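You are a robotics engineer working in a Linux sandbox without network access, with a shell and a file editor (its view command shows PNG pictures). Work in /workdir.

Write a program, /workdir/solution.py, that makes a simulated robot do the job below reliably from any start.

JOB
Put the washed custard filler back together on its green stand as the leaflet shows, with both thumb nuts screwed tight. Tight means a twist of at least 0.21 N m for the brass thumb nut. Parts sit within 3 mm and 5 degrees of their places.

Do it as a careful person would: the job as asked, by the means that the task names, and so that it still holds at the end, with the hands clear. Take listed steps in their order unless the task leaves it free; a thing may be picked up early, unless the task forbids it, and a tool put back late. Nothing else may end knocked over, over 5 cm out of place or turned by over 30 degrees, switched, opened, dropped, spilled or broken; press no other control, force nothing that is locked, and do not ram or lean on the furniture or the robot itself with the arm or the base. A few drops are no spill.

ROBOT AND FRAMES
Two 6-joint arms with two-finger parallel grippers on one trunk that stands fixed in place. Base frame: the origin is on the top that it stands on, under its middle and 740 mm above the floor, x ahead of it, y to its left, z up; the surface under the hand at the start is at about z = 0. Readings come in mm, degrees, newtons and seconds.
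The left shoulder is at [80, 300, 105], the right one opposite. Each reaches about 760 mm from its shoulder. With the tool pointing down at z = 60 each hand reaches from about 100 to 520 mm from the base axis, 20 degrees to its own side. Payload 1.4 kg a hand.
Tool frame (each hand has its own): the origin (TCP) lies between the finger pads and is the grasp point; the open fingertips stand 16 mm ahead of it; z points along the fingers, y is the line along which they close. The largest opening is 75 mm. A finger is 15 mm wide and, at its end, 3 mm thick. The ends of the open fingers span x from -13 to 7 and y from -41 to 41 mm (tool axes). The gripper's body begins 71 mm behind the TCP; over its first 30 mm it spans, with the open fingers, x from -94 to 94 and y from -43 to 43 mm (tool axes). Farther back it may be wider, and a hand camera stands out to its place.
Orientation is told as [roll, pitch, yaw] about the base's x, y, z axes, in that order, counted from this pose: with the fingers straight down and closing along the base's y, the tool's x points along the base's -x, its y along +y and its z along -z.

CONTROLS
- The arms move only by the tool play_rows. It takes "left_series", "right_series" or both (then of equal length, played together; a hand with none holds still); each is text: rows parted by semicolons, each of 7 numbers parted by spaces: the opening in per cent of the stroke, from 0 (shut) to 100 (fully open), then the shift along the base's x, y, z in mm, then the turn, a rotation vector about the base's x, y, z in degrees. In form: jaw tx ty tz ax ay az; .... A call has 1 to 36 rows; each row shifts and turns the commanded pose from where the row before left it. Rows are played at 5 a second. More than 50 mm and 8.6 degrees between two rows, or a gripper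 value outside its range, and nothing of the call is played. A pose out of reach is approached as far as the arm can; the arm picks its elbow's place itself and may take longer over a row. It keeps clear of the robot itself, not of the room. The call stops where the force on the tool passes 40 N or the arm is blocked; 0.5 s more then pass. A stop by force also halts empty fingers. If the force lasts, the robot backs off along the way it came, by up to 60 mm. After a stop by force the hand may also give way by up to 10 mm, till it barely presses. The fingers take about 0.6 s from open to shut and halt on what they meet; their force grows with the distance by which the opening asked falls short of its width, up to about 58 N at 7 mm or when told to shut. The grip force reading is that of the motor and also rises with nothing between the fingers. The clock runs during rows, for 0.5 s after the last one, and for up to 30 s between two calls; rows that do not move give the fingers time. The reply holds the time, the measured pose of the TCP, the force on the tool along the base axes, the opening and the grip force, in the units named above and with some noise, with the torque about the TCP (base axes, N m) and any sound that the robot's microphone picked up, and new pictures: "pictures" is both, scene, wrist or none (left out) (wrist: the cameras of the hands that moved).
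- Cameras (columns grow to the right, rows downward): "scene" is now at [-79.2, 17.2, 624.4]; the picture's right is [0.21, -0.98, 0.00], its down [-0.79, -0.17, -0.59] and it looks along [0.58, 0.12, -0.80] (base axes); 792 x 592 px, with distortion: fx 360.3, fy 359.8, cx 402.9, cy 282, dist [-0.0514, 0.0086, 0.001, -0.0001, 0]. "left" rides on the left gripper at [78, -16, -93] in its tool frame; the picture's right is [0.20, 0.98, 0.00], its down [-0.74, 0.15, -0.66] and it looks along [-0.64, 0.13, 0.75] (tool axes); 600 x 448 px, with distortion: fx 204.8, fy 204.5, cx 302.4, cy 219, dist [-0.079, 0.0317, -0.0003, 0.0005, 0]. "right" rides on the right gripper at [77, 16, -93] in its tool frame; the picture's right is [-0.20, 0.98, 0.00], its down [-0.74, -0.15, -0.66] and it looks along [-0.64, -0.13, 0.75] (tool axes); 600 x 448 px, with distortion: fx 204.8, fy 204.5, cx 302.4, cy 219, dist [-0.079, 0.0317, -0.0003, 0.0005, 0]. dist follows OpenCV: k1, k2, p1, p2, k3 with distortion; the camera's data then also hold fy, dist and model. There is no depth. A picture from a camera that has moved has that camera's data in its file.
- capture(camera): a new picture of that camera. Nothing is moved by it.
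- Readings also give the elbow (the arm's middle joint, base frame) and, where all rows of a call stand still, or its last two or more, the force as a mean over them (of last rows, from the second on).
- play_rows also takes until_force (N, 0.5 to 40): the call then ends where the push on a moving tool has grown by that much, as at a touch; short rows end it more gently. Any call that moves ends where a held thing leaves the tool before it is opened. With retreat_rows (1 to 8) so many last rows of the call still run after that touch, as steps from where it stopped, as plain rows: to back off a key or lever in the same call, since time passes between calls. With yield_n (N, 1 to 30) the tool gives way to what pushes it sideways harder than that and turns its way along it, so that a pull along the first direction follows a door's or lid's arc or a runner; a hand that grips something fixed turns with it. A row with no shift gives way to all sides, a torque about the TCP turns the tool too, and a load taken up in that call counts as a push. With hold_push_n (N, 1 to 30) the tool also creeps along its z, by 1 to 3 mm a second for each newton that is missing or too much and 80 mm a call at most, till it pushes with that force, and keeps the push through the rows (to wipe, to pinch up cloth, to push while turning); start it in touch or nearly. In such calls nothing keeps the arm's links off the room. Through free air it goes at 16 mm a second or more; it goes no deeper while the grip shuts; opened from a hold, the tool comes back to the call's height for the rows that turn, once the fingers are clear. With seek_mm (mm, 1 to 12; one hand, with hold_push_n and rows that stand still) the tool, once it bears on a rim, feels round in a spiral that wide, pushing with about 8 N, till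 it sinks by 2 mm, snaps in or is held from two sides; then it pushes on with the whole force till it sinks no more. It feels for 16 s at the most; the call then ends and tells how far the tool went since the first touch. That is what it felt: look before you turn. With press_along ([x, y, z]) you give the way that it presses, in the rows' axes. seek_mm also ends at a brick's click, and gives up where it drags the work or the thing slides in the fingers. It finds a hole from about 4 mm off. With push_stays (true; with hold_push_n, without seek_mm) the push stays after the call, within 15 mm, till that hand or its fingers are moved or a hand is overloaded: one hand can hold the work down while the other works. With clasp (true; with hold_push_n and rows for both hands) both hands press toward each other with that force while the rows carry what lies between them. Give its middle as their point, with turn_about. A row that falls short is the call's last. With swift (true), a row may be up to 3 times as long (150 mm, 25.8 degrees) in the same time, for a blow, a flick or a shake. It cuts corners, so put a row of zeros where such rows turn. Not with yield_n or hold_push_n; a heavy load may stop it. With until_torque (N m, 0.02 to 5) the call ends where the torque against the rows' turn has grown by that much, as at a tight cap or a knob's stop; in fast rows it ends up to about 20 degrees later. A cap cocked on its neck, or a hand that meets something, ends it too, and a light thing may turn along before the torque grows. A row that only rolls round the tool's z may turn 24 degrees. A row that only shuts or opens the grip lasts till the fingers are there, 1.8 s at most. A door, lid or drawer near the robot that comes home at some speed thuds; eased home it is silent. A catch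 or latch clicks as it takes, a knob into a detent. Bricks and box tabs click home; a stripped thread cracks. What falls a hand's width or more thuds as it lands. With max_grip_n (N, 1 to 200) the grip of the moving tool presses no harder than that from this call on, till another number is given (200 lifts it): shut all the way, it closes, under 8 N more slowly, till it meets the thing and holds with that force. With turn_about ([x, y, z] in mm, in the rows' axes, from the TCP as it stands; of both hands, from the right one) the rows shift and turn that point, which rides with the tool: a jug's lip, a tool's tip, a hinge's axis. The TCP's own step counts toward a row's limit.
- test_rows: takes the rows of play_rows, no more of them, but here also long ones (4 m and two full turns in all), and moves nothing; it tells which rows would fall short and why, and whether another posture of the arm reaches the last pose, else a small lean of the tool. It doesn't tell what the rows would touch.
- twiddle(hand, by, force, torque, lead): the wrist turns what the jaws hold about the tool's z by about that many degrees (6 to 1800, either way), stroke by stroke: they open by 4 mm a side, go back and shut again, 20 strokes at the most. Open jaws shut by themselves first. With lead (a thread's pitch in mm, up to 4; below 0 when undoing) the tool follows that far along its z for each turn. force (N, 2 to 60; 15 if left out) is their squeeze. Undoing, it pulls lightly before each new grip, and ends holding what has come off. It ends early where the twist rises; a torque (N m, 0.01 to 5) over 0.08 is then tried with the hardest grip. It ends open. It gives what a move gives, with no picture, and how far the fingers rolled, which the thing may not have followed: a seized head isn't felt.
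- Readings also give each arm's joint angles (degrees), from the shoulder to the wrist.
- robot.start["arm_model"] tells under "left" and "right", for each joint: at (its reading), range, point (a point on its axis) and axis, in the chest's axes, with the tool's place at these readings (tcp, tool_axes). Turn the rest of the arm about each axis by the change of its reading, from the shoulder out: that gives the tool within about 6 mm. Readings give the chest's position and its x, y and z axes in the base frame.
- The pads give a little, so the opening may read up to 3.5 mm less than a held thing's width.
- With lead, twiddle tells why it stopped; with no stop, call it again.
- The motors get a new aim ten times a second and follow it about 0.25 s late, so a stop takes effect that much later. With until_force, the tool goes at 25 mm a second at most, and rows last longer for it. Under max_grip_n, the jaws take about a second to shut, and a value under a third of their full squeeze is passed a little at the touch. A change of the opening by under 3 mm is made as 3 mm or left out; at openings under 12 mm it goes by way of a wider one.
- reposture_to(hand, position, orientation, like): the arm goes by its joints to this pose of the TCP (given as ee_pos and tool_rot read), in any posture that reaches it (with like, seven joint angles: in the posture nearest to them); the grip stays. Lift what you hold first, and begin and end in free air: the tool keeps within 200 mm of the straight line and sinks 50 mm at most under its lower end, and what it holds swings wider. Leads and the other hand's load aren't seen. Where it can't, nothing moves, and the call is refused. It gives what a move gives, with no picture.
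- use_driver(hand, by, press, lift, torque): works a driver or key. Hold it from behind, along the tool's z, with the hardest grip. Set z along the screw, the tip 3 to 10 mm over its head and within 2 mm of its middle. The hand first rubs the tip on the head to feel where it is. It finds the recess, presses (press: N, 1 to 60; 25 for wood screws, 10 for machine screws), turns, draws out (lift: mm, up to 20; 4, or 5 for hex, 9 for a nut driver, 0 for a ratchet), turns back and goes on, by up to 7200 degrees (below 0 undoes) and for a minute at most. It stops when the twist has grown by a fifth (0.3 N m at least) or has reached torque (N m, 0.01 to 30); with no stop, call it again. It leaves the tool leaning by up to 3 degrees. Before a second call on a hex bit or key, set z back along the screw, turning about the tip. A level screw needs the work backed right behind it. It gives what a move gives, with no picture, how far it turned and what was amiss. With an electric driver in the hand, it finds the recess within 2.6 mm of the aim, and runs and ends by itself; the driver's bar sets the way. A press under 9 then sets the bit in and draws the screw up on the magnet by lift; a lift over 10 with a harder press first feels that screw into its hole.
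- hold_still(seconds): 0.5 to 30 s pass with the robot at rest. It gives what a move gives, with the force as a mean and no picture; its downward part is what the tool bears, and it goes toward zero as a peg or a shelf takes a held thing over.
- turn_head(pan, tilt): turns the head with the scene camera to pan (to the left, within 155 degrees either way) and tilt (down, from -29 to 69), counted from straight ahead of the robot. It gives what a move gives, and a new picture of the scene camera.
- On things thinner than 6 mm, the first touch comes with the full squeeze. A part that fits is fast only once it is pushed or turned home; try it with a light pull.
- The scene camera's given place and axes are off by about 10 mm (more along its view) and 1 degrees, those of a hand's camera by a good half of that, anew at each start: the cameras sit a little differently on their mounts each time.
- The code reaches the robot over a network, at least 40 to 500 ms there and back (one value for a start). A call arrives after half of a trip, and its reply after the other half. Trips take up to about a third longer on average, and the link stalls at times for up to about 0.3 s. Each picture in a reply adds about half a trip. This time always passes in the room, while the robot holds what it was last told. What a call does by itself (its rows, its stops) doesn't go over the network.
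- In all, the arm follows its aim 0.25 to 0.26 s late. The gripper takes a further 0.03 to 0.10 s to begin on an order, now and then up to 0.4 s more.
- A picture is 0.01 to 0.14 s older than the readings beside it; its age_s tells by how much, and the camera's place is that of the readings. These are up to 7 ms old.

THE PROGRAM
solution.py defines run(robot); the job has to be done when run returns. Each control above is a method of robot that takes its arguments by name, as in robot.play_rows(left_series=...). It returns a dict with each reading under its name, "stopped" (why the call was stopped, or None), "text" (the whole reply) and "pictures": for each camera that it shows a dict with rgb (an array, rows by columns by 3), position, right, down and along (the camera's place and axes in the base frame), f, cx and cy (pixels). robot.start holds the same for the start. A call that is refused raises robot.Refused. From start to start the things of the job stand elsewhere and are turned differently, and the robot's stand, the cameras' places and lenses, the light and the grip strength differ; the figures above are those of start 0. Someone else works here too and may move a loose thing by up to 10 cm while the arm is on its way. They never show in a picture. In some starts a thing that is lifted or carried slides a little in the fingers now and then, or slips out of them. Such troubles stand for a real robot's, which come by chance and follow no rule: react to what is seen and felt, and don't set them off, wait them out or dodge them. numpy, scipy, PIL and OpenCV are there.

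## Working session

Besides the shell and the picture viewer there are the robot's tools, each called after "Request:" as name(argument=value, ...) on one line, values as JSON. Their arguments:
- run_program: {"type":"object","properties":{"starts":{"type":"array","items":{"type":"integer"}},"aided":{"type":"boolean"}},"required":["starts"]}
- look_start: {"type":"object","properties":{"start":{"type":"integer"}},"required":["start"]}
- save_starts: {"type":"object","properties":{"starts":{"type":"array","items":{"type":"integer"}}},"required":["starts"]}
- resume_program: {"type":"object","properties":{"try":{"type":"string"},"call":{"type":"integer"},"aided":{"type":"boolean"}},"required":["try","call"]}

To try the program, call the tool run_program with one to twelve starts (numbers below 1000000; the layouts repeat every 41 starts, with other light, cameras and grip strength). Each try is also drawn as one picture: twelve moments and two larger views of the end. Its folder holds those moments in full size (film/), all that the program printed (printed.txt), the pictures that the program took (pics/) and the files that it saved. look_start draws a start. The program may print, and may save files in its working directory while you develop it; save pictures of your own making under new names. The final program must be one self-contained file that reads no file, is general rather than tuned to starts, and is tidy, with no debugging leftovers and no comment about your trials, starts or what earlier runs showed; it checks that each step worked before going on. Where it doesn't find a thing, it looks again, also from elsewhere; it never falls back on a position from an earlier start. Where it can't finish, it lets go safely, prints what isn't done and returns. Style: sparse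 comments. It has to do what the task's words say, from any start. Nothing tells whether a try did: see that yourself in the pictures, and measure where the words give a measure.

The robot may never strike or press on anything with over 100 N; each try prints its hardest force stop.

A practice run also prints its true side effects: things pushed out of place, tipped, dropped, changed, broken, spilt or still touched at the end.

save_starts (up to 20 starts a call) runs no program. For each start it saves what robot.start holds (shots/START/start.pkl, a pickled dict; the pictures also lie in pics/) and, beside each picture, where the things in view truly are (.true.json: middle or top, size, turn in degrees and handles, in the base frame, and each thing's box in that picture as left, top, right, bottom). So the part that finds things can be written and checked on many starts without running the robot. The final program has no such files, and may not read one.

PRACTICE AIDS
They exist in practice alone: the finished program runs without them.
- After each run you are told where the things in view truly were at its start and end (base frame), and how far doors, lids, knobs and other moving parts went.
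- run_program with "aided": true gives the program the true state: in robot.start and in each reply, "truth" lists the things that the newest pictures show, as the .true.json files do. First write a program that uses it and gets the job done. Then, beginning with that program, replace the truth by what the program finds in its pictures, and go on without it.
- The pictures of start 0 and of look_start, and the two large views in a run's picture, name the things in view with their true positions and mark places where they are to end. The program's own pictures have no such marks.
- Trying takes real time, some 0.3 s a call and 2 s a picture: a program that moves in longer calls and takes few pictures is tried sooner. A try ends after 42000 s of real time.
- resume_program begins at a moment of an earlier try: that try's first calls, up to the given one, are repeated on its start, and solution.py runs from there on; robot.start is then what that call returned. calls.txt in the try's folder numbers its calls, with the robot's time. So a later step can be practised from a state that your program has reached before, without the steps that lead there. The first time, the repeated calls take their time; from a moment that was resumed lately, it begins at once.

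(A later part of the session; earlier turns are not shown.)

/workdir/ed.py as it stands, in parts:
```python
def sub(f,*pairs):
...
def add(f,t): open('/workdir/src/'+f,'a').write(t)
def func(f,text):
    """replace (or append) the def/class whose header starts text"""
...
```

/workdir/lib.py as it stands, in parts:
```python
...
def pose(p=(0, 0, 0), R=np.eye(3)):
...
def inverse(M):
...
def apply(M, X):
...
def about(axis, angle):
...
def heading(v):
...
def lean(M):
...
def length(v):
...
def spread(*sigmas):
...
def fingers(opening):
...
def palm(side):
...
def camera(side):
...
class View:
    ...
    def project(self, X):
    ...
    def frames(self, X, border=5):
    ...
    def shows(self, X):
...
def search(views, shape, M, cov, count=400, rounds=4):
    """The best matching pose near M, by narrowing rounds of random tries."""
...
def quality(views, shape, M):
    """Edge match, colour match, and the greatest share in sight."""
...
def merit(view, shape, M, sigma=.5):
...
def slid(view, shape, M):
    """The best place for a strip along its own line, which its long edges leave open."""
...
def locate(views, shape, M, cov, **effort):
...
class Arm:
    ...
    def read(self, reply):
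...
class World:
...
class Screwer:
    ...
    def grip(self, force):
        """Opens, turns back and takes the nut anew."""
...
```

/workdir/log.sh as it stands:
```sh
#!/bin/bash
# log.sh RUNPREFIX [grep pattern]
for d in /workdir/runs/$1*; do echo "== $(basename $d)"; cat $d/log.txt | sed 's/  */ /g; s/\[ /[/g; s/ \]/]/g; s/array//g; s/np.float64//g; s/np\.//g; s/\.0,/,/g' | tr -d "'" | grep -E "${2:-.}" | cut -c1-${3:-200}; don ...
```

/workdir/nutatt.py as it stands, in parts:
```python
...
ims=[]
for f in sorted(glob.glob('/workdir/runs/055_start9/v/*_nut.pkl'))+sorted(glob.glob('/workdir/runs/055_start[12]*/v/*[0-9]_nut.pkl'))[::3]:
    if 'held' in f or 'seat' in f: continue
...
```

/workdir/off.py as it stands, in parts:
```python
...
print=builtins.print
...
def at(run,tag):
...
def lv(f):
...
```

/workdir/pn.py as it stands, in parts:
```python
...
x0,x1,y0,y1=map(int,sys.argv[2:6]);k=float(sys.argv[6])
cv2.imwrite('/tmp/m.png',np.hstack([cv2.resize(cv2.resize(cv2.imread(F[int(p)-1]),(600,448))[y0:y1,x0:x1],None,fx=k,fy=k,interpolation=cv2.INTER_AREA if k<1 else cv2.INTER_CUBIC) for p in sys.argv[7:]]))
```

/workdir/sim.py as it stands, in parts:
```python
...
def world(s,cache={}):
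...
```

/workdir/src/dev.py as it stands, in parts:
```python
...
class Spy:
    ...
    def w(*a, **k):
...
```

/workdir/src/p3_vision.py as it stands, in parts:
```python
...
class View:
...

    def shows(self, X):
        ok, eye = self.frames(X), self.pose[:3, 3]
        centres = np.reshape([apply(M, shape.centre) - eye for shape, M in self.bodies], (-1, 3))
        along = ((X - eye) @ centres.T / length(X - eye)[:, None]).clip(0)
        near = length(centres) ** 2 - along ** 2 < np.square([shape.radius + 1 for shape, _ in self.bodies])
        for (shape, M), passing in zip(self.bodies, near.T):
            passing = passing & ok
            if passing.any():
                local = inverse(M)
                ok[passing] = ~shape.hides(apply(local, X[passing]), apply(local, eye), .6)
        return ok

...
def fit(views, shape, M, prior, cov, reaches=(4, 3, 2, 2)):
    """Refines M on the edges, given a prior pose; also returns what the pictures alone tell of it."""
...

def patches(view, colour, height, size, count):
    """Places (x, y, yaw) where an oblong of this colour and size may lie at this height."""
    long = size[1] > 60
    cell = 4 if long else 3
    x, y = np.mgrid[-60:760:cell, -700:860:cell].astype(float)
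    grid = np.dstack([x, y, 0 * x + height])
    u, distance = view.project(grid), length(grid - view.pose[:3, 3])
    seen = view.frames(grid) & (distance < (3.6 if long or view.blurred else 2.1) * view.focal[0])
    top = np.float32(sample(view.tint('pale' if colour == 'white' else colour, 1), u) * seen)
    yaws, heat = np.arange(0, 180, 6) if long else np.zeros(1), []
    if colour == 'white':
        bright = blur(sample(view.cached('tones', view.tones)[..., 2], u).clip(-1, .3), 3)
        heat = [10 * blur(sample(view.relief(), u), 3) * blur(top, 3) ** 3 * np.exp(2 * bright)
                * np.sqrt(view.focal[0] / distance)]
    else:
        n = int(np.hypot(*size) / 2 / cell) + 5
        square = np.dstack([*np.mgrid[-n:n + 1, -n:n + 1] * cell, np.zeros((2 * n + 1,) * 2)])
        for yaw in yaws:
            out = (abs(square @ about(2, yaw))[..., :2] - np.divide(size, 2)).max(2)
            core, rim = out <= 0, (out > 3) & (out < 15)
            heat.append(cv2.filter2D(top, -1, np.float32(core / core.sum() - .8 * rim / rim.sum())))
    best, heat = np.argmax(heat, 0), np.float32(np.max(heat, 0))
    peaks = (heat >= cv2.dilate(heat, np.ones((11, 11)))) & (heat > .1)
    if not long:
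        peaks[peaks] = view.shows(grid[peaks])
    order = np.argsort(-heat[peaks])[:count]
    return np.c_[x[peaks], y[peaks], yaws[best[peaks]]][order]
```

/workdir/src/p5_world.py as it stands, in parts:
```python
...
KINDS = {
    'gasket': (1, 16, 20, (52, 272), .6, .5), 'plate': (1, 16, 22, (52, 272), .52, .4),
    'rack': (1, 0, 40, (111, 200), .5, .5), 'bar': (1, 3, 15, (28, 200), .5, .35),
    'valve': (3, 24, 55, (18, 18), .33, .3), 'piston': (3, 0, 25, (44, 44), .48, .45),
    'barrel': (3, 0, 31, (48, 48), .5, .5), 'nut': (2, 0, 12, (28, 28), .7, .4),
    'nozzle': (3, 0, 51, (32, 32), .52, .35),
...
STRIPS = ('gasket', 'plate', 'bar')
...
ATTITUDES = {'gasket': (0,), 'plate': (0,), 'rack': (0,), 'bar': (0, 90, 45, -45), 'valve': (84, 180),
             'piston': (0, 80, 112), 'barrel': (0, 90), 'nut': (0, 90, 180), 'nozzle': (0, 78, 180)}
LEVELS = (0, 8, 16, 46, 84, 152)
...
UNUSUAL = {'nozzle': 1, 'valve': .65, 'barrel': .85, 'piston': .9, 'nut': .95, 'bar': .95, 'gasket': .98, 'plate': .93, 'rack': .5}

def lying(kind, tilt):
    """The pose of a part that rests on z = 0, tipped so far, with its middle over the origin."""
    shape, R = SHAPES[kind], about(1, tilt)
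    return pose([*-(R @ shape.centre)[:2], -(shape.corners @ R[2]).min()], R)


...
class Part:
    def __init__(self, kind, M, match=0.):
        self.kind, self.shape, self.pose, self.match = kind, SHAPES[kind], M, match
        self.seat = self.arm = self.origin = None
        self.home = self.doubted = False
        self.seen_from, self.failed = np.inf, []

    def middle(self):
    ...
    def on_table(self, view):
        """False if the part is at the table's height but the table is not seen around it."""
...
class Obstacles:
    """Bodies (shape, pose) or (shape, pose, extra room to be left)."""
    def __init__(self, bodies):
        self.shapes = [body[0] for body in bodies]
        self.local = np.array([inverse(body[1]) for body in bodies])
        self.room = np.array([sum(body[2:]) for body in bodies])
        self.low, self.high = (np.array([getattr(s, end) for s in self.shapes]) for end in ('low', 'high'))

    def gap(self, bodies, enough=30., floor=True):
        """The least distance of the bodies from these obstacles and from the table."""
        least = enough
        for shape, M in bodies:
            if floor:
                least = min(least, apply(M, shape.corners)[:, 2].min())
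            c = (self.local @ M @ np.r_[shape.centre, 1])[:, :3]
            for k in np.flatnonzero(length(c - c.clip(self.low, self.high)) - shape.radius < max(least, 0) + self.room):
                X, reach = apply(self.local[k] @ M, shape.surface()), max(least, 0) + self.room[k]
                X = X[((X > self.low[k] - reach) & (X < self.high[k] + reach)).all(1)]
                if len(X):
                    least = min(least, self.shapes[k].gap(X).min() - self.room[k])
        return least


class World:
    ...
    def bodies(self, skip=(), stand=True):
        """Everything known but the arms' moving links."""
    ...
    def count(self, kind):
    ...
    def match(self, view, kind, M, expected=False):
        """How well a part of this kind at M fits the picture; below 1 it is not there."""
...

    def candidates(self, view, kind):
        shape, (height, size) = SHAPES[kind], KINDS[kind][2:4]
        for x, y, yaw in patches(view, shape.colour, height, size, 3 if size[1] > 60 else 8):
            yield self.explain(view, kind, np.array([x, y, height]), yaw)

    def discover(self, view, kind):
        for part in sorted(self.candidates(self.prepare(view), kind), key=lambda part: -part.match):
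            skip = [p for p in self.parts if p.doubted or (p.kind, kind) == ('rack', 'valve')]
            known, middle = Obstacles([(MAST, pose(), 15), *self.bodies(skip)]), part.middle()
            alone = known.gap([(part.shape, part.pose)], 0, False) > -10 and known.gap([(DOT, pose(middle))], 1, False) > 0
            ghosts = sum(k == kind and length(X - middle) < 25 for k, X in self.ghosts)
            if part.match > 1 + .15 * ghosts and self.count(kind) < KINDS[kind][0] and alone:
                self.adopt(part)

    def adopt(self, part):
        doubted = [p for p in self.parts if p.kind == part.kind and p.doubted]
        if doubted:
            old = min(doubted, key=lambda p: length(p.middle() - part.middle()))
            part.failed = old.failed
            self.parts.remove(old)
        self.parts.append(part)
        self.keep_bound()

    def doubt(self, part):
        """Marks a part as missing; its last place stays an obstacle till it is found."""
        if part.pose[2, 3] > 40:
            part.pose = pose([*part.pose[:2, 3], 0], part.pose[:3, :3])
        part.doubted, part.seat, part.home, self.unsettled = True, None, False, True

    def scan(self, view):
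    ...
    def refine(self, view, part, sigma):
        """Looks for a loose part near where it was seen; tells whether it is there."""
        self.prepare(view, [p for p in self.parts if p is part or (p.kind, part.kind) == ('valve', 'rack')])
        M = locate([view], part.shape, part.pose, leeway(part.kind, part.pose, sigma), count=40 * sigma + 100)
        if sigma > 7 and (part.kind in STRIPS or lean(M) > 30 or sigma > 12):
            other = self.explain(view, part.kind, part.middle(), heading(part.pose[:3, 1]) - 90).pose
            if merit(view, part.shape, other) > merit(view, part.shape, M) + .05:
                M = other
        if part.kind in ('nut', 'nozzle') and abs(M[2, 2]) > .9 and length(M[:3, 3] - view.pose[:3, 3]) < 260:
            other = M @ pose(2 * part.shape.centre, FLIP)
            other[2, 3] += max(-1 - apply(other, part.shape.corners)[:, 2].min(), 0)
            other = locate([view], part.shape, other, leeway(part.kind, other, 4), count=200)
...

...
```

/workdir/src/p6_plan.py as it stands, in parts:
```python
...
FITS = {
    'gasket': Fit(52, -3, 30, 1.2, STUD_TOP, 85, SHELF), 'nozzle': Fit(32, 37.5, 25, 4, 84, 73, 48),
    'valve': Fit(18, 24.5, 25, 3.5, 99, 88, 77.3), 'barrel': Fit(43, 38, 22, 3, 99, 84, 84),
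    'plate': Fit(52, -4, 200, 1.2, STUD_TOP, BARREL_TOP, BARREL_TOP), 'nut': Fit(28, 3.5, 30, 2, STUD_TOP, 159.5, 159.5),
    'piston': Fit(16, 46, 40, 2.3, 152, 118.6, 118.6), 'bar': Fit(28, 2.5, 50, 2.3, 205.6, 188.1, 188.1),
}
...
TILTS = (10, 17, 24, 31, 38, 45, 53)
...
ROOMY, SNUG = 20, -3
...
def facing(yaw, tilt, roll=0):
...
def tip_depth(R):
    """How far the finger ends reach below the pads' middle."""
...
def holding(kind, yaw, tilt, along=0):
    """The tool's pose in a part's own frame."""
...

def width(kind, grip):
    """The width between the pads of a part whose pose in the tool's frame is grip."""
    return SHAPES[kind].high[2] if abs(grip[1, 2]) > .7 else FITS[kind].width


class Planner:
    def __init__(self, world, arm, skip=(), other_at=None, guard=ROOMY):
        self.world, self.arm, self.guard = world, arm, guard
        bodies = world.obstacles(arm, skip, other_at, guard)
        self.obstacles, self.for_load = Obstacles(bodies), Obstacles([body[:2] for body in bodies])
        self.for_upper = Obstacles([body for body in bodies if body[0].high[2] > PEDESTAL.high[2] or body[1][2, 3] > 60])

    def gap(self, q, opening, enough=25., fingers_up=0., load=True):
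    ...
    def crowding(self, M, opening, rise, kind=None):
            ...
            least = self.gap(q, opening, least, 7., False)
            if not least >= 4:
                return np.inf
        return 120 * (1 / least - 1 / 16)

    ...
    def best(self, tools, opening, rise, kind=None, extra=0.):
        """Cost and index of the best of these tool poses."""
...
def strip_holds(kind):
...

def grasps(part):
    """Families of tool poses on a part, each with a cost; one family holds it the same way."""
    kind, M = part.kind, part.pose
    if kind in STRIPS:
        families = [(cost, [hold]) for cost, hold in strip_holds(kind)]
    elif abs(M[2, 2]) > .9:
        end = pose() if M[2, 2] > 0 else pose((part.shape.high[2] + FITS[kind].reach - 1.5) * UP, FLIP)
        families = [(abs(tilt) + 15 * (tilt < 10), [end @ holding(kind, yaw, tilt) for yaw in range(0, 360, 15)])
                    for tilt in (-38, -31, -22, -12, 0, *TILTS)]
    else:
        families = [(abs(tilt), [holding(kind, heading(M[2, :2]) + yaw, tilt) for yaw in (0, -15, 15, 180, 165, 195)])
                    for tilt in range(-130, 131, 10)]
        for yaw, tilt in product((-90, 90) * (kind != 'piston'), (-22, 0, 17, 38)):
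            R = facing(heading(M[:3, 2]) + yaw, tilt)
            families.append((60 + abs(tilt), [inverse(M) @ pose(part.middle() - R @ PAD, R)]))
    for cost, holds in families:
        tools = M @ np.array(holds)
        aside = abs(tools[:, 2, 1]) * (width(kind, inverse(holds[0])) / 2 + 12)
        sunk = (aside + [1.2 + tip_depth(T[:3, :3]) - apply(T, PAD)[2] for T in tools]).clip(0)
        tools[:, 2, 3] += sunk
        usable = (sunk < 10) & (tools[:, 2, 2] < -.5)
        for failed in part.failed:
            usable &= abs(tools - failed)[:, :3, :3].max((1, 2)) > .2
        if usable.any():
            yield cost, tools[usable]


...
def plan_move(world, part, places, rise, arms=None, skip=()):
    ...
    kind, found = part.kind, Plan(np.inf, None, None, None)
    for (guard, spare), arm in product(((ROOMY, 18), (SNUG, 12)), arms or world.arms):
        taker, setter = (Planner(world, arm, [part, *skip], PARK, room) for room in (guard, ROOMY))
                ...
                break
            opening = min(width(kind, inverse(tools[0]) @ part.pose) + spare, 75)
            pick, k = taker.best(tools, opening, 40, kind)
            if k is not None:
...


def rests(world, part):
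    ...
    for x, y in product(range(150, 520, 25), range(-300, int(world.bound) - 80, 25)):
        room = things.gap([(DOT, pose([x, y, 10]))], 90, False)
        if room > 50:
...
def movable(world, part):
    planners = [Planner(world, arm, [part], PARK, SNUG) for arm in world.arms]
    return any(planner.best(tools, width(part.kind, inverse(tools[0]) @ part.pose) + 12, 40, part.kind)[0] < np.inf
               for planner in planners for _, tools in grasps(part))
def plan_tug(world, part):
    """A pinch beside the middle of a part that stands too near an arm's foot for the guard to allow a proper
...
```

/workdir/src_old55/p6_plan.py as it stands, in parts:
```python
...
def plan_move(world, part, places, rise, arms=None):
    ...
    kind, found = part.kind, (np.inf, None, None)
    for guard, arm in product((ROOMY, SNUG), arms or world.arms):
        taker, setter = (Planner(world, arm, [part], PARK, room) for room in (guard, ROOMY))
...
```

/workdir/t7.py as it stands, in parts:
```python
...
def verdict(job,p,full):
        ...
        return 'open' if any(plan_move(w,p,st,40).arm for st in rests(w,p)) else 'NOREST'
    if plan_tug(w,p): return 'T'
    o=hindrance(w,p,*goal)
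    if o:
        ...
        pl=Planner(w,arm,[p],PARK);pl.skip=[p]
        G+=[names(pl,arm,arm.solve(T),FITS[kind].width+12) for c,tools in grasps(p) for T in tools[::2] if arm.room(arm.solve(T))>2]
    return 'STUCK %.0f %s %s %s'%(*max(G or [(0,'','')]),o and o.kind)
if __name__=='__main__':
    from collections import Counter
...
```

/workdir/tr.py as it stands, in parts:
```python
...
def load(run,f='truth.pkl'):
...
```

```bash
cd /workdir && cat > /tmp/e.py <<'E'
from ed import *
sub('p5_world.py','self.home = self.doubted = False','self.home = self.doubted = self.cornered = self.strayed = False')
func('p6_plan.py','''
def width(kind, grip):
    """The width between the pads of a part whose pose in the tool's frame is grip."""
    shape = SHAPES[kind]
    if abs(grip[1, 2]) > .7:
        return shape.high[2]
    z = np.clip(apply(inverse(grip), PAD)[2], 0, shape.high[2])
    return 2 * max((max(r0, r1) for r0, z0, r1, z1, _ in shape.cones if z0 - 6 < z < z1 + 6), default=shape.high[0])
''')
func('p6_plan.py','''
def grasps(part):
    """Families of tool poses on a part, each with a cost; one family holds it the same way."""
    kind, M = part.kind, part.pose
    if part.cornered:
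        families = pinches(part)
    elif kind in STRIPS:
        families = [(cost, [hold]) for cost, hold in strip_holds(kind)]
    elif abs(M[2, 2]) > .9:
        end = pose() if M[2, 2] > 0 else pose((part.shape.high[2] + FITS[kind].reach - 1.5) * UP, FLIP)
        families = [(abs(tilt) + 15 * (tilt < 10), [end @ holding(kind, yaw, tilt) for yaw in range(0, 360, 15)])
                    for tilt in (-38, -31, -22, -12, 0, *TILTS)]
    else:
        families = [(abs(tilt), [holding(kind, heading(M[2, :2]) + yaw, tilt) for yaw in (0, -15, 15, 180, 165, 195)])
                    for tilt in range(-130, 131, 10)]
    for cost, holds in families:
        tools = M @ np.array(holds)
        aside = abs(tools[:, 2, 1]) * (width(kind, inverse(holds[0])) / 2 + (6 if part.cornered else 12))
        sunk = (aside + [1.2 + tip_depth(T[:3, :3]) - apply(T, PAD)[2] for T in tools]).clip(0)
        tools[:, 2, 3] += sunk
        usable = (sunk < (7 if part.cornered else 10)) & (tools[:, 2, 2] < -.5)
        for failed in part.failed:
            usable &= abs(tools - failed)[:, :3, :3].max((1, 2)) > .2
        if usable.any():
            yield cost, tools[usable]
''')
sub('p6_plan.py','''def grasps(part):''','''def pinches(part):
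    """Rough holds anywhere along a part, or on both its ends, that are good enough to move it."""
    kind, shape, chance = part.kind, part.shape, np.random.default_rng(len(part.failed))
    body, axis = Obstacles([(shape, pose())]), 1 if kind in STRIPS else 2
    for yaw, tilt, roll, along, *off in chance.uniform((0, -45, -35, -1, -4, 0, -4), (360, 55, 35, 1, 4, 0, 1), (2500, 7)):
        R = part.pose[:3, :3].T @ facing(yaw, tilt, roll)
        askew = np.degrees(np.arcsin(abs(R[axis, 1])))
        if askew > 78 and shape.high[axis] < 65:
            askew, along = 100 - askew, 0
        if askew < (6 if kind in STRIPS else 24):
            M = pose(shape.centre + along * ((shape.high - shape.centre - 5) * np.eye(3))[axis] - R @ (PAD - off), R)
            opening = round(width(kind, inverse(M))) + 9
            if body.gap([(fingers(opening), M), (palm(1), M), (camera(1), M), (camera(-1), M)], 1, False) > 0:
                yield askew + abs(roll) / 2 + abs(tilt) / 4 + 3 * length(off) + abs(along) * shape.radius / 4, [M]


def grasps(part):''',
'''    def __init__(self, world, arm, skip=(), other_at=None, guard=ROOMY):
        self.world, self.arm, self.guard = world, arm, guard
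''','''    def __init__(self, world, arm, skip=(), other_at=None, guard=ROOMY):
        self.world, self.arm, self.guard = world, arm, guard
        self.closest = 1 if any(part.cornered for part in skip) else 4
''','''            if not least >= 4:
''','''            if not least >= self.closest:
''','''    for (guard, spare), arm in product(((ROOMY, 18), (SNUG, 12)), arms or world.arms):''','''    for guard, arm in product((ROOMY, SNUG), arms or world.arms):''',
'''            opening = min(width(kind, inverse(tools[0]) @ part.pose) + spare, 75)
''','''            opening = gape(part, tools[0], guard)
''','''planner.best(tools, width(part.kind, inverse(tools[0]) @ part.pose) + 12, 40, part.kind)''','''planner.best(tools, gape(part, tools[0], SNUG), 40, part.kind)''',
'''class Planner:''','''def gape(part, tool, guard):
    spare = 9 if part.cornered else 12 if guard == SNUG else 18
    return min(width(part.kind, inverse(tool) @ part.pose) + spare, 75)


class Planner:''')
E
./py /tmp/e.py; python - <<'E'
s=open('/workdir/t7.py').read()
s=s.replace("    if plan_tug(w,p): return 'T'\n","    p.cornered=True\n    if movable(w,p): return 'C'\n    p.cornered=False\n    if plan_tug(w,p): return 'T'\n    p.cornered=True\n").replace("FITS[kind].width+12","gape(p,T,SNUG)")
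open('/workdir/t7.py','w').write(s)
E
(./py t7.py 2,8,19,21,38,40,54,58,63,75,83,97,102,115 0 > /tmp/t7a.txt 2>&1 &); timeout 560 ./py t7.py 202,207,209,244,248,261,263,267,285,286,293,295,297,309,319,324,329 0 > /tmp/t7b.txt 2>&1; cat /tmp/t7a.txt /tmp/t7b.txt
```

```text
2 L34 valve [348 376   8] lean 84 rel [  6 159] STUCK 2 palm SHAPES["barrel"] valve
115 L25 piston [451 200  23] lean 80 rel [ 93 -25] STUCK 5 camera SHAPES["barrel"] piston
{'STUCK': 2, 'C': 11, 'H': 1} 33s
309 L24 valve [332 189   8] lean 84 rel [-38 185] STUCK -1 fingers SHAPES["rack"] barrel
319 L37 valve [300 189   8] lean 84 rel [-64 153] STUCK -2 camera floor nut
{'C': 14, 'H': 1, 'STUCK': 2} 46s
```

```bash
cd /workdir && cat > cases.py <<'E'
from off import *
CASES=[('058_start3','plate',(428,-14,90),322,'barrel'),('058_start4','nut',(336,188,55),299,'plate'),('058_start7','valve',(315,430,9),149,'nozzle'),('058_start15','valve',(414,139,102),176,'nozzle'),
('058_start18','valve',(147,276,18),104,'nozzle'),('058_start20','nozzle',(301,69,19),64,'gasket'),('058_start21','nut',(319,-133,14),622,'plate')]
def views(run,call,X):
    for f in sorted(glob.glob('/workdir/runs/%s/v/*.pkl'%run)):
        if 'held' in f or 'seat' in f: continue
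        d=pickle.load(open(f,'rb'))
        if d['call']<=call: continue
        v=lv(f)
        if v.frames(np.array([X]),15)[0]: yield f,v
if __name__=='__main__':
    rows=[]
    for run,kind,X,call,_ in CASES:
        ims=[];last=None
        for f,v in views(run,call,X):
            if f[-14:][:3]==last: continue
            d=length(v.pose[:3,3]-X);u=v.project(np.array([X]))[0];r=int((170 if kind=='plate' else 45)*v.focal[0]/d)
            im=cv2.resize(cv2.getRectSubPix(np.uint8(v.d['raw'][...,2::-1]),(2*r,2*r),tuple(map(float,u))),(130,130),interpolation=cv2.INTER_CUBIC)
            cv2.putText(im,'%s %d'%(f.split('/')[-1][:5],d),(2,10),0,.35,(0,255,255));ims.append(im)
            if len(ims)==9: break
        rows.append(np.hstack(ims+[np.zeros((130,130,3),np.uint8)]*(9-len(ims))))
    cv2.imwrite('/tmp/m.png',np.vstack(rows))
E
./py cases.py
```

```text
(no output)
```

View /tmp/m.png

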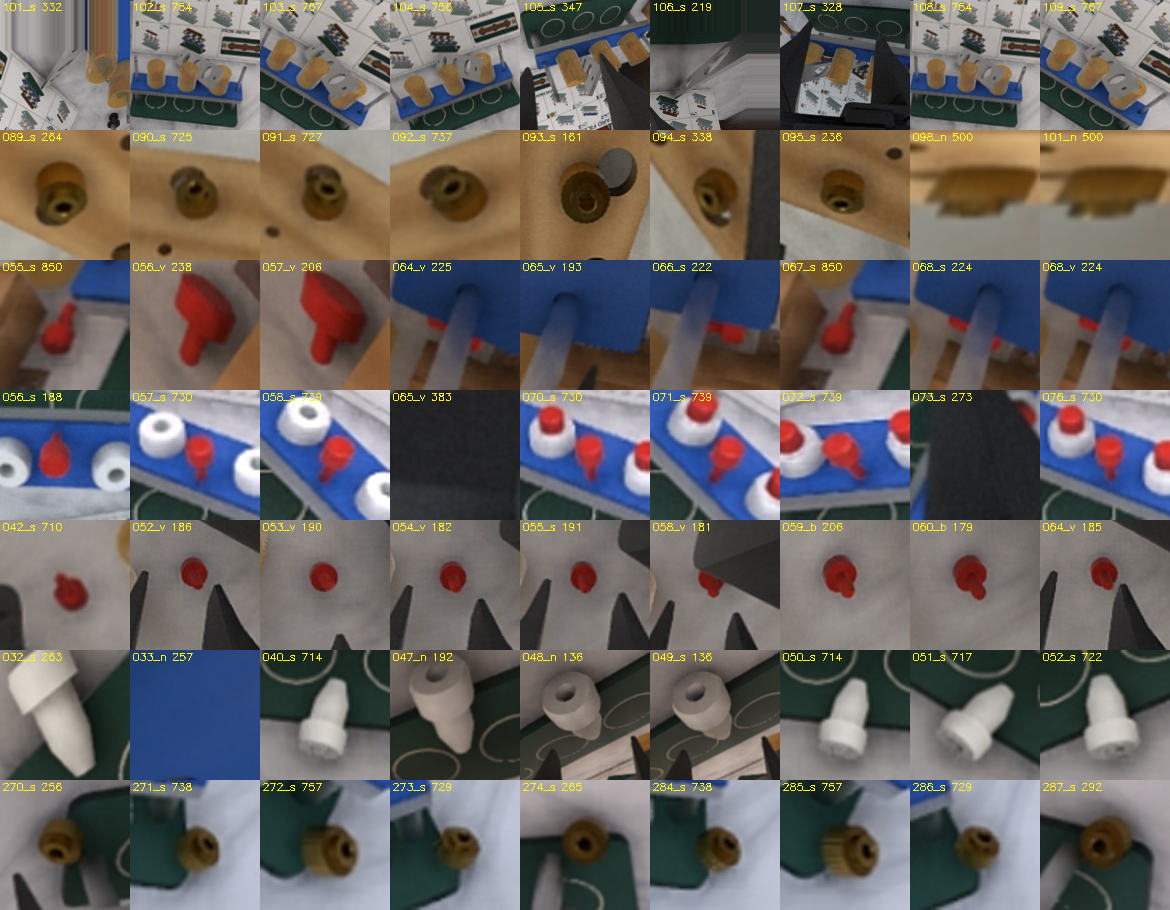

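```bash
cd /workdir && cat > /tmp/e.py <<'E'
from ed import *
func('p5_world.py','''
def leeway(kind, M, sigma, askew=False):
    """The covariance of a resting part's pose, given that of its place."""
    if kind in STRIPS or kind == 'rack':
        axes = np.kron(np.eye(2), about(2, heading(M[:3, 1]) - 90))
        roll, pitch = (10, 4) if askew else {'bar': (8, 2), 'rack': (.4, .4)}.get(kind, (1.5, 1))
        return axes @ spread(sigma, sigma, 3 + 4 * askew, pitch, roll, max(sigma / 3, 1.5)) @ axes.T
    if askew:
        return spread(sigma, sigma, 4, 10, 10, 10)
    if abs(M[2, 2]) > .9:
        return spread(sigma, sigma, 1, .4, .4, .1)
    return spread(sigma, sigma, 1, 3, 3, 3 + sigma)
''')
func('p5_world.py','''
    def guesses(self, view, kind, X, yaw, strayed):
        """Groups of poses in which a part could rest on the ray through X, each with how odd it is:
        as put out to dry, resting otherwise, or askew against something."""
        shape, eye = SHAPES[kind], view.pose[:3, 3]
        flats = Obstacles([body for body in self.bodies([p for p in self.parts if p.doubted]) if body[0].planes])

        def inside(spot, z):
            return flats.gap([(DOT, pose([*spot[:2], z]))], 1, False) < 0

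        def placed(rest, level):
            spot = eye + (X - eye) * (level + apply(rest, shape.painted.centre)[2] - eye[2]) / (X[2] - eye[2])
            if level and (inside(spot, level + 6) or not inside(spot, level - 2)):
                return []
            yaws = range(0, 360, 30) if abs(rest[2, 2]) < .99 and kind not in STRIPS else [yaw]
            return [pose([*spot[:2], level], about(2, way)) @ rest for way in yaws]

        if kind != 'valve' or inside(X, 30) or not self.count('rack'):
            yield 0, [pose([*X[:2], KINDS[kind][1]], about(2, yaw))]
        for tilt, level in product(ATTITUDES[kind], LEVELS):
            if tilt or abs(level - KINDS[kind][1]) > 4:
                yield 1, placed(lying(kind, tilt), level)
        slants = [(tilt, 0) for tilt in (-20, -12, -5, 5, 12, 20)] if kind in STRIPS else [(t, 1) for t in range(0, 180, 30)]
        for level in LEVELS * strayed:
            yield 2, [M for slant in slants for M in placed(lying(kind, *slant), level)]
''')
func('p5_world.py','''
    def explain(self, view, kind, X, yaw, strayed):
        """The part that best fits a patch of its colour at X."""
        shape, best, size = SHAPES[kind], Part(kind, pose()), KINDS[kind][3][1]
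        for odd, group in self.guesses(view, kind, X, yaw, strayed):
            rough = [search([view], shape, M, leeway(kind, M, 8 + size / 30, odd > 1), 60 + size, 2) for M in group]
            for M in sorted(rough, key=lambda M: merit(view, shape, M, 1))[-3:]:
                if kind in STRIPS:
                    M = slid(view, shape, fit([view], shape, M, M, leeway(kind, M, 4, odd > 1))[0])
                part = Part(kind, locate([view], shape, M, leeway(kind, M, 4, odd > 1), count=150, rounds=3))
                weight = UNUSUAL[kind] * part.on_table(view) * (.9 if odd > 1 else 1) if odd else 1
                part.match = self.match(view, kind, part.pose) * weight
                best = max(best, part, key=lambda p: p.match + .15 * (p.match > 1 and lean(p.pose) < 20 and not strayed))
            if best.match > 1.25 and kind not in STRIPS and not strayed:
                break
        return best
''')
sub('p5_world.py','''def lying(kind, tilt):''','''def lying(kind, tilt, axis=1):''','shape, R = SHAPES[kind], about(1, tilt)','shape, R = SHAPES[kind], about(axis, tilt)',
'''            yield self.explain(view, kind, np.array([x, y, height]), yaw)''','''            yield self.explain(view, kind, np.array([x, y, height]), yaw, strayed)''',
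'''        shape, (height, size) = SHAPES[kind], KINDS[kind][2:4]
''','''        shape, (height, size) = SHAPES[kind], KINDS[kind][2:4]
        strayed = any(part.kind == kind and part.doubted for part in self.parts)
''','''heading(part.pose[:3, 1]) - 90).pose''','''heading(part.pose[:3, 1]) - 90, part.strayed).pose''',
'''(part.kind in STRIPS or lean(M) > 30 or sigma > 12)''','''(part.kind in STRIPS or part.strayed or lean(M) > 30 or sigma > 12)''',
'''            part.failed = old.failed
''','''            part.failed, part.strayed = old.failed, True
''')
E
./py /tmp/e.py; cat > cases2.py <<'E'
from cases import *
import off
off.VERBOSE=False
for i,(run,kind,X,call,ck) in enumerate(CASES):
    if sys.argv[1:] and str(i) not in sys.argv[1:]: continue
    job=at(run,ck);w=job.world;n=0;seen=set()
    for f,v in views(run,call,X):
        if 'scan' not in f and n<0: continue
        key=tuple(v.pose[:3].round(-0).ravel()[[3,7,11]]//8)+(round(v.pose[0,0],1),)
        if key in seen or not v.shows(np.array([X])+[0,0,8])[0]: continue
        seen.add(key);t=time.time()
        [p for p in w.parts if p.kind==kind][0].doubted=True
        C=sorted(w.candidates(v,kind),key=lambda p:-p.match);u=v.project(np.array([X]))[0]
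        near=[p for p in C if length(v.project(p.middle()[None])[0]-u)<25*v.focal[0]/length(v.pose[:3,3]-X)]
        false=[round(float(p.match),2) for p in C if p not in near and p.match>.9 and min(length(o.middle()-p.middle()) for o in w.parts if o.kind==kind)>25 and p.middle()[2]<70]
        print(i,kind,f.split('/')[-1][:5],round(length(v.pose[:3,3]-X)),*([(near[0].middle()-X).round().astype(int),'lean %.0f match %.2f'%(lean(near[0].pose),near[0].match),np.array(quality([v],SHAPES[kind],near[0].pose))] if near else ['none']),false,'%.0fs'%(time.time()-t),flush=True)
        n+=1
        if n==6: break
E
./py cases2.py 1 2 3 4 5 6 2>&1 | sed 's/  */ /g'
```

```text
1 nut 089_s 265 [ 2 -1 0] lean 180 match 1.20 [0.77 0.54 1. ] [] 3s
1 nut 090_s 725 [-9 -5 5] lean 90 match 0.85 [0.54 0.71 1. ] [] 8s
1 nut 091_s 727 [ 0 -1 -1] lean 180 match 0.96 [0.62 0.67 1. ] [] 10s
1 nut 092_s 738 [ 0 -1 -1] lean 180 match 1.07 [0.68 0.68 1. ] [] 8s
1 nut 093_s 161 [ 0 -1 0] lean 179 match 1.18 [0.76 0.62 1. ] [] 1s
1 nut 094_s 338 [ 2 -2 -1] lean 180 match 0.88 [0.56 0.61 1. ] [] 5s
2 valve 055_s 850 [ 0 3 -3] lean 87 match 1.00 [0.51 0.78 0.95] [] 5s
2 valve 056_v 238 [ 1 2 -1] lean 90 match 1.32 [0.67 0.85 1. ] [] 2s
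2 valve 057_v 207 [ 1 1 -1] lean 90 match 1.41 [0.72 0.84 1. ] [] 2s
2 valve 066_s 223 [-12 -46 101] lean 138 match 0.54 [0.36 0.22 0.72] [] 2s
2 valve 069_v 180 [-1 1 -1] lean 89 match 1.18 [0.6 0.84 0.88] [] 2s
2 valve 070_s 205 [ 0 0 -2] lean 89 match 1.32 [0.67 0.81 1. ] [] 1s
3 valve 056_s 188 none [] 0s
3 valve 057_s 731 none [] 6s
3 valve 058_s 739 none [] 7s
3 valve 072_s 740 none [] 5s
3 valve 079_s 359 none [] 0s
3 valve 082_s 175 [-4 -4 -1] lean 1 match 1.42 [0.85 0.69 1. ] [] 4s
4 valve 042_s 711 [-5 -5 0] lean 29 match 1.41 [0.8 0.84 1. ] [] 4s
4 valve 052_v 186 [-6 0 -2] lean 23 match 1.48 [0.83 0.81 1. ] [] 1s
4 valve 053_v 190 [-2 -4 -8] lean 6 match 1.60 [0.92 0.8 1. ] [] 1s
4 valve 054_v 183 [-3 -2 0] lean 180 match 1.59 [0.81 0.86 1. ] [] 1s
4 valve 055_s 192 [-3 -2 0] lean 180 match 1.49 [0.76 0.85 1. ] [] 3s
4 valve 059_b 207 [-2 -2 -1] lean 180 match 1.27 [0.64 0.86 0.69] [] 1s
5 nozzle 032_s 263 [ 0 -3 -1] lean 98 match 1.77 [0.93 0.75 0.88] [1.22] 7s
5 nozzle 040_s 715 [ 3 -2 -4] lean 100 match 1.42 [0.73 0.73 1. ] [1.4, 1.0] 7s
5 nozzle 047_n 193 none [1.23, 1.16, 1.03, 0.92] 10s
5 nozzle 048_n 137 none [1.03, 0.98] 11s
5 nozzle 049_s 136 none [0.95, 0.95] 9s
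5 nozzle 051_s 718 [ 1 -4 -8] lean 84 match 1.08 [0.47 0.61 1. ] [] 7s
6 nut 270_s 257 [ 0 -3 -1] lean 151 match 1.08 [0.77 0.66 0.97] [] 2s
6 nut 271_s 739 [-2 -3 -3] lean 31 match 0.87 [0.62 0.54 0.97] [] 10s
6 nut 272_s 757 [ 0 -5 0] lean 150 match 0.86 [0.62 0.63 1. ] [] 8s
6 nut 273_s 730 [ 2 -2 -6] lean 180 match 0.81 [0.52 0.52 0.86] [] 8s
6 nut 274_s 266 [ 1 3 -5] lean 40 match 1.21 [0.86 0.79 1. ] [] 2s
6 nut 287_s 292 [ 8 11 -1] lean 92 match 1.09 [0.71 0.45 0.93] [] 1s
```

```bash
cd /workdir && cat > /tmp/e.py <<'E'
from ed import *
func('p5_world.py','''
    def guesses(self, view, sought, X, yaw, things):
        """Groups of poses in which a part could rest on the ray through X, each with how odd it is:
        as put out to dry, resting otherwise, or askew against something."""
        kind, shape, eye = sought.kind, sought.shape, view.pose[:3, 3]

        def spot(z):
            return eye + (X - eye) * (z - eye[2]) / (X[2] - eye[2])

        def placed(rest, level):
            x, y, _ = spot(level + apply(rest, shape.painted.centre)[2])
            if level and not things.room([x, y, level - 3]) < 0 < things.room([x, y, level + 6]):
                return []
            yaws = range(0, 360, 30) if abs(rest[2, 2]) < .99 and kind not in STRIPS else [yaw]
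            return [pose([x, y, level], about(2, way)) @ rest for way in yaws]

        if kind != 'valve' or things.room([*X[:2], 25]) < 5 or not self.count('rack'):
            yield 0, [pose([*X[:2], KINDS[kind][1]], about(2, yaw))]
        for tilt, level in product(ATTITUDES[kind], LEVELS):
            if tilt or abs(level - KINDS[kind][1]) > 4:
                yield 1, placed(lying(kind, tilt), level)
        for level in LEVELS * sought.strayed:
            if things.room(spot(level + 15)) < shape.radius:
                tilts = (-20, -12, -5, 5, 12, 20) if kind in STRIPS else range(0, 180, 30)
                yield 2, [M for tilt in tilts for M in placed(lying(kind, tilt, kind not in STRIPS), level)]
''')
func('p5_world.py','''
    def explain(self, view, sought, X, yaw):
        """The pose of the sought part that best fits a patch of its colour at X, as a new part."""
        kind, shape, size = sought.kind, sought.shape, KINDS[sought.kind][3][1]
        things = Obstacles(self.bodies([sought, *(part for part in self.parts if part.doubted)]))
        best = Part(kind, pose())
        for odd, group in self.guesses(view, sought, X, yaw, things):
            rough = [search([view], shape, M, leeway(kind, M, 8 + size / 30, odd > 1), 60 + size, 2) for M in group]
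            for M in sorted(rough, key=lambda M: merit(view, shape, M, 1))[-3:]:
                if kind in STRIPS:
                    M = slid(view, shape, fit([view], shape, M, M, leeway(kind, M, 4, odd > 1))[0])
                part = Part(kind, locate([view], shape, M, leeway(kind, M, 4, odd > 1), count=150, rounds=3))
                part.match = self.match(view, kind, part.pose) * (UNUSUAL[kind] * part.on_table(view) if odd else 1)
                if odd > 1:
                    part.match *= .92 * (things.gap([(shape, part.pose)], 6, False) < 5)
                usual = .15 * (not sought.strayed)
                best = max(best, part, key=lambda p: p.match + usual * (p.match > 1 and lean(p.pose) < 20))
            if best.match > 1.25 and kind not in STRIPS and not sought.strayed:
                break
        return best
''')
func('p5_world.py','''
    def candidates(self, view, kind):
        sought = next((part for part in self.parts if part.kind == kind and part.doubted), Part(kind, pose()))
        height, size = KINDS[kind][2:4]
        found = patches(view, sought.shape.colour, height, size)
        spots = np.c_[found[:, :2], np.full(len(found), height)]
        chosen = np.arange(len(found))[:3] if size[1] > 60 else np.flatnonzero(view.shows(spots))[:8]
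        if sought.strayed and size[1] < 60:
            screens = [body for body in view.bodies if body[0].colour in (None, sought.shape.colour)]
            chosen = [*chosen, *np.flatnonzero(view.shows(spots, screens) & ~view.shows(spots))[:3]]
        return [self.explain(view, sought, spots[k], found[k, 2]) for k in chosen]
''')
sub('p5_world.py','self.explain(view, part.kind, part.middle(), heading(part.pose[:3, 1]) - 90, part.strayed)','self.explain(view, part, part.middle(), heading(part.pose[:3, 1]) - 90)',
'''        part.doubted, part.seat, part.home, self.unsettled = True, None, False, True
''','''        part.doubted = part.strayed = self.unsettled = True
        part.seat, part.home = None, False
''','''        self.room = np.array([sum(body[2:]) for body in bodies])''','''        self.pads = np.array([sum(body[2:]) for body in bodies])''',
'max(least, 0) + self.room):','max(least, 0) + self.pads):','max(least, 0) + self.room[k]','max(least, 0) + self.pads[k]',
'''.min() - self.room[k])
        return least
''','''.min() - self.pads[k])
        return least

    def room(self, point):
        return self.gap([(DOT, pose(point))], 150, False)
''','known.gap([(DOT, pose(middle))], 1, False) > 0','known.room(middle) > 4')
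sub('p6_plan.py','room = things.gap([(DOT, pose([x, y, 10]))], 90, False)','room = min(things.room([x, y, 10]), 90)')
sub('p3_vision.py','''    def shows(self, X):
        ok, eye = self.frames(X), self.pose[:3, 3]
        centres = np.reshape([apply(M, shape.centre) - eye for shape, M in self.bodies], (-1, 3))''','''    def shows(self, X, bodies=None):
        ok, eye, bodies = self.frames(X), self.pose[:3, 3], bodies or self.bodies
        centres = np.reshape([apply(M, shape.centre) - eye for shape, M in bodies], (-1, 3))''','for shape, _ in self.bodies])','for shape, _ in bodies])','zip(self.bodies, near.T)','zip(bodies, near.T)',
'def patches(view, colour, height, size, count):','def patches(view, colour, height, size):','may lie at this height."""','may lie at this height, the likeliest first."""',
'''    if not long:
        peaks[peaks] = view.shows(grid[peaks])
    order = np.argsort(-heat[peaks])[:count]
    return np.c_[x[peaks], y[peaks], yaws[best[peaks]]][order]''','''    return np.c_[x[peaks], y[peaks], yaws[best[peaks]]][np.argsort(-heat[peaks])]''')
E
./py /tmp/e.py; sed -i 's/\[p for p in w.parts if p.kind==kind\]\[0\].doubted=True/p=[p for p in w.parts if p.kind==kind][0];p.doubted=p.strayed=True/' cases2.py; ./py cases2.py 0 3 4 5 6 2>&1 | sed 's/  */ /g'; ./log.sh 058_start4 'DROP|adopt|doubt|relay|pick|>>|back_off|!!|scan|parts' 210 | grep -A14 "DROP nut"; grep -o "('nut'[^)]*)" runs/058_start4/log.txt | head -2
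```

```text
0 plate 101_s 333 none [] 0s
0 plate 102_s 755 none [] 1s
0 plate 103_s 767 none [] 0s
0 plate 104_s 756 none [] 1s
0 plate 105_s 347 none [] 1s
0 plate 106_s 219 none [] 1s
3 valve 056_s 188 [-3 -5 0] lean 12 match 1.33 [0.73 0.8 1. ] [] 2s
3 valve 057_s 731 [ 4 -2 -3] lean 35 match 1.34 [0.79 0.63 1. ] [] 5s
3 valve 058_s 739 [ 17 -3 -11] lean 40 match 1.40 [0.77 0.74 1. ] [] 6s
3 valve 072_s 740 [ 9 2 -6] lean 34 match 1.31 [0.72 0.67 1. ] [] 5s
3 valve 079_s 359 none [] 0s
3 valve 082_s 175 [-5 -4 0] lean 1 match 1.42 [0.81 0.69 1. ] [] 4s
4 valve 042_s 711 [-2 -2 0] lean 179 match 0.99 [0.5 0.72 1. ] [] 3s
4 valve 052_v 186 [-6 -1 -1] lean 179 match 1.46 [0.74 0.89 1. ] [] 0s
4 valve 053_v 190 [-3 -2 1] lean 179 match 1.44 [0.73 0.81 1. ] [] 0s
4 valve 054_v 183 [-2 -2 -1] lean 180 match 1.60 [0.81 0.86 1. ] [] 0s
4 valve 055_s 192 [-2 -2 -1] lean 180 match 1.50 [0.76 0.85 1. ] [] 1s
4 valve 059_b 207 [-2 -2 -1] lean 180 match 1.32 [0.67 0.86 0.67] [] 0s
5 nozzle 032_s 263 [ 0 -3 0] lean 98 match 1.81 [0.93 0.75 0.88] [] 6s
5 nozzle 040_s 715 [ 5 -1 -8] lean 100 match 1.49 [0.75 0.74 1. ] [1.46, 1.03, 1.0, 0.92] 9s
5 nozzle 047_n 193 none [1.45, 1.1, 0.97, 0.96] 10s
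5 nozzle 048_n 137 none [0.98, 0.96] 10s
5 nozzle 049_s 136 none [1.11, 1.04] 7s
5 nozzle 051_s 718 [ 6 -3 -12] lean 93 match 1.08 [0.47 0.61 0.97] [0.95] 9s
6 nut 270_s 257 [ 0 -3 -1] lean 150 match 1.09 [0.76 0.69 0.99] [] 1s
6 nut 271_s 739 [-3 -2 -2] lean 32 match 0.85 [0.6 0.56 0.93] [] 7s
6 nut 272_s 757 [ 0 -5 0] lean 150 match 0.88 [0.62 0.63 1. ] [] 7s
6 nut 273_s 730 [ 2 -2 -5] lean 180 match 0.81 [0.52 0.53 0.86] [] 7s
6 nut 274_s 266 [ 0 1 -3] lean 44 match 1.24 [0.87 0.8 0.97] [] 2s
6 nut 287_s 292 [ 8 11 -1] lean 90 match 1.10 [0.72 0.45 0.94] [] 1s
[297 808s p88] DROP nut [289. 133. 170.]
[298 809s p88] !! play_rows None {heard: thud}
[298 809s p88] >> dropped
[302 814s p89] doubt (nut, [290, 132, 8.0], recover)
[302 814s p89] scan hand [nut] -> [nut] 0.0s
[304 821s p90] scan head [nut] -> [nut] 0.3s
[305 823s p91] scan head [nut] -> [nut] 0.0s
[306 825s p92] scan head [nut] -> [nut] 0.3s
[307 830s p93] scan hand [nut] -> [nut] 0.0s
[308 837s p94] scan hand [nut] -> [nut] 0.0s
[309 841s p95] scan hand [nut] -> [nut] 0.0s
[311 849s p96] scan hand [nut] -> [nut] 0.0s
[311 849s p96] >> the nut cannot be taken as planned
[314 862s p97] scan hand [nut] -> [nut] 0.0s
[316 873s p98] >> the nut has shifted
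('nut', 140, 202, 0, 1.3)
('nut', 162, -208, -1, 1.3)
```

```bash
cd /workdir && cat > /tmp/a.py <<'E'
from off import *
ims=[];R=[]
for f in sorted(glob.glob('/workdir/runs/05[4578]_*/v/*[0-9]_nut.pkl')):
    v=lv(f);M=v.d['M'];sh=SHAPES['nut'];out=[];d=length(v.pose[:3,3]-M[:3,3])
    if d>260: continue
    for tilt in (0,180):
        S=pose([*apply(M,sh.centre)[:2],0])@lying('nut',tilt);N=locate([v],sh,S,leeway('nut',S,4),count=300)
        out.append(quality([v],sh,N))
    R.append(out[0][0]-out[1][0])
    if R[-1]<.02 or out[0][0]<.72 or lean(M)>10:
        print(f[14:].replace('/v/',' ').replace('_nut.pkl',''),round(d),np.round(out[0],2),np.round(out[1][0],2),round(lean(M)))
        u=v.project(apply(M,sh.centre)[None])[0];r=int(25*205/d);ims.append(cv2.resize(cv2.getRectSubPix(np.uint8(v.d['raw'][...,2::-1]),(2*r,2*r),tuple(map(float,u))),(110,110),interpolation=cv2.INTER_CUBIC)[::-1,::-1].copy());cv2.putText(ims[-1],str(len(ims)),(2,12),0,.4,(0,255,255))
print(len(R),np.percentile(R,[0,5,25,50,75]).round(2))
ims+=[0*ims[0]]*(-len(ims)%10);cv2.imwrite('/tmp/m.png',np.vstack([np.hstack(ims[i:i+10]) for i in range(0,len(ims),10)]))
E
./py /tmp/a.py | cat -n | sed 's/  */ /g'
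```

```text
 1	055_start9 079 162 [0.07 0. 1. ] 0.09 0
 2	055_start9 084 229 [0.88 0.62 1. ] 0.88 0
 3	055_start9 085 161 [0.69 0.66 1. ] 0.87 0
 4	057_start36 020 149 [-0.06 0. 1. ] 0.07 0
 5	057_start45 014 158 [0.11 0. 1. ] 0.09 0
 6	057_start45 019 244 [0.51 0.38 1. ] 0.47 91
 7	057_start77 017 197 [0.87 0.54 1. ] 0.9 180
 8	057_start77 024 166 [0.7 0.66 1. ] 0.84 180
 9	057_start77 026 132 [0.59 0.66 1. ] 0.78 180
 10	057_start77 030 227 [0.06 0. 1. ] 0.06 90
 11	057_start77 032 222 [0.86 0.71 1. ] 0.87 0
 12	057_start77 033 187 [0.74 0.55 1. ] 0.87 180
 13	057_start77 034 137 [0.66 0.56 1. ] 0.84 180
 14	057_start77 038 225 [0.49 0.51 1. ] 0.49 90
 15	058_start21 267 141 [0.95 0.71 1. ] 0.68 180
 16	058_start4 086 188 [0.92 0.25 1. ] 0.71 180
 17	058_start4 098 145 [0.92 0.23 1. ] 0.67 180
 18	166 [-0.2 -0.01 0.2 0.23 0.26]
```

```bash
cd /workdir && cat > /tmp/a.py <<'E'
from off import *
w=World.__new__(World);R=[]
for f in sorted(glob.glob('/workdir/runs/05[4578]_*/v/*[0-9]_nut.pkl')):
    v=lv(f);M=v.d['M'];sh=SHAPES['nut'];d=length(v.pose[:3,3]-M[:3,3])
    if d>260: continue
    S=pose([*apply(M,sh.centre)[:2],0]);M=locate([v],sh,S,leeway('nut',S,4),count=300)
    o=M@pose(2*sh.centre,FLIP);O=[locate([v],sh,o,leeway('nut',o,4),count=200) for _ in range(3)]
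    a=quality([v],sh,M);b=[quality([v],sh,o) for o in O]
    if a[0]<.3: continue
    R.append(a[0]-max(x[0] for x in b))
    if R[-1]<.14 or lean(v.d['M'])>10: print(f[14:].replace('/v/',' ').replace('_nut.pkl',''),round(d),np.round(a[:2],2),np.round(b,2)[:,:2].tolist(),round(w.match(v,'nut',M),2),[round(float(w.match(v,'nut',o)),2) for o in O],round(lean(v.d['M'])))
print(np.percentile(R,[5,10,25,50]).round(2))
E
./py /tmp/a.py | sed 's/  */ /g'
```

```text
055_start9 084 229 [0.88 0.62] [[0.88, 0.58], [0.88, 0.58], [0.88, 0.58]] 1.26 [1.45, 1.45, 1.45] 0
055_start9 085 161 [0.69 0.65] [[0.87, 0.61], [0.87, 0.61], [0.87, 0.61]] 0.99 [1.43, 1.43, 1.43] 0
057_start45 019 244 [0.51 0.38] [[0.47, 0.45], [0.47, 0.45], [0.47, 0.45]] 0.73 [0.77, 0.77, 0.77] 91
057_start77 017 197 [0.87 0.54] [[0.9, 0.61], [0.9, 0.61], [0.9, 0.61]] 1.24 [1.47, 1.47, 1.47] 180
057_start77 024 166 [0.7 0.66] [[0.85, 0.64], [0.85, 0.64], [0.85, 0.64]] 1.0 [1.39, 1.39, 1.39] 180
057_start77 026 132 [0.59 0.66] [[0.79, 0.71], [0.79, 0.71], [0.79, 0.71]] 0.84 [1.29, 1.29, 1.29] 180
057_start77 032 222 [0.86 0.71] [[0.87, 0.64], [0.87, 0.64], [0.87, 0.64]] 1.23 [1.43, 1.43, 1.43] 0
057_start77 033 187 [0.74 0.55] [[0.87, 0.62], [0.87, 0.62], [0.87, 0.62]] 1.06 [1.43, 1.43, 1.43] 180
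057_start77 034 137 [0.66 0.56] [[0.84, 0.59], [0.84, 0.59], [0.84, 0.59]] 0.94 [1.38, 1.38, 1.38] 180
057_start77 038 225 [0.49 0.51] [[0.49, 0.5], [0.49, 0.5], [0.49, 0.5]] 0.7 [0.8, 0.8, 0.8] 90
058_start21 267 141 [0.95 0.71] [[0.68, 0.78], [0.68, 0.78], [0.68, 0.78]] 1.36 [1.12, 1.12, 1.12] 180
058_start4 086 188 [0.92 0.25] [[0.71, 0.27], [0.71, 0.27], [0.71, 0.27]] 0.8 [0.89, 0.89, 0.89] 180
058_start4 098 145 [0.92 0.22] [[0.67, 0.28], [0.67, 0.28], [0.67, 0.28]] 0.73 [0.9, 0.9, 0.9] 180
[0. 0.18 0.21 0.23]
```

```bash
cd /workdir && grep -h "refine.*False" runs/05[458]_*/log.txt | sed 's/  */ /g; s/ jump.*//' | awk '{print}' | cut -c1-110 | awk '!s[$5 int($11/30) int($12/30)]++' | head -40; cd runs/058_start20/o; ls 03[5-9]*; python /workdir/mont.py /tmp/m.png 2 0.6 038_nozzle.jpg
```

```text
[112 355s p39] refine nozzle False [0.03 0.09 1. ] at [606.33 632.2 8.69] lean 77.8
[187 573s p62] refine barrel False [0.01 0. 1. ] at [490.34 601.49 -0.35] lean 0.6
[214 736s p80] refine barrel False [0.17 0.44 0.78] at [ 415.53 -241.22 20.92] lean 87.2
[224 775s p88] refine barrel False [-0.07 0.09 0.95] at [ 350.97 -273.29 38.98] lean 90.9
[302 1163s p148] refine barrel False [-0.01 0.32 0.97] at [ 305.73 -254.37 36.17] lean 100.8
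[332 1311s p172] refine barrel False [-0.09 0.17 0.95] at [ 282.23 -267.63 21.3 ] lean 87.8
[342 1353s p180] refine barrel False [-0.06 0.22 0.93] at [ 455.91 -240.65 20.88] lean 92.6
[582 1468s p110] refine piston False [0.01 0. 1. ] at [442.24 -94.68 34.14] lean 112.8
[243 826s p79] refine nut False [-0.01 0. 1. ] at [437.83 39.27 -1.07] lean 0.2
[189 573s p75] refine valve False [-0.02 -0.02 1. ] at [413.42 113.19 24.24] lean 0.4
[229 670s p92] refine valve False [-0.06 0.28 0.78] at [388.26 134.13 23.84] lean 0.2
[587 1488s p177] refine bar False [0.2 0.21 0.89] at [534.9 -57.94 7.28] lean 72.5
[211 675s p68] refine valve False [-0.01 0.02 0.85] at [293.62 393.72 23.31] lean 0.3
[88 315s p38] refine nozzle False [0.41 0.17 0.83] at [356.04 420.79 1. ] lean 0.4
[216 845s p100] refine nozzle False [-0.01 -0.03 0.61] at [413.04 -36.41 1.68] lean 0.3
[267 1069s p129] refine nozzle False [-0.11 0.28 0.75] at [ 358.67 -471.7 9.57] lean 75.5
035_held.jpg
035_stand.jpg
036_seat.jpg
036_stand.jpg
037_nozzle.jpg
038_nozzle.jpg
039_scan.jpg
```

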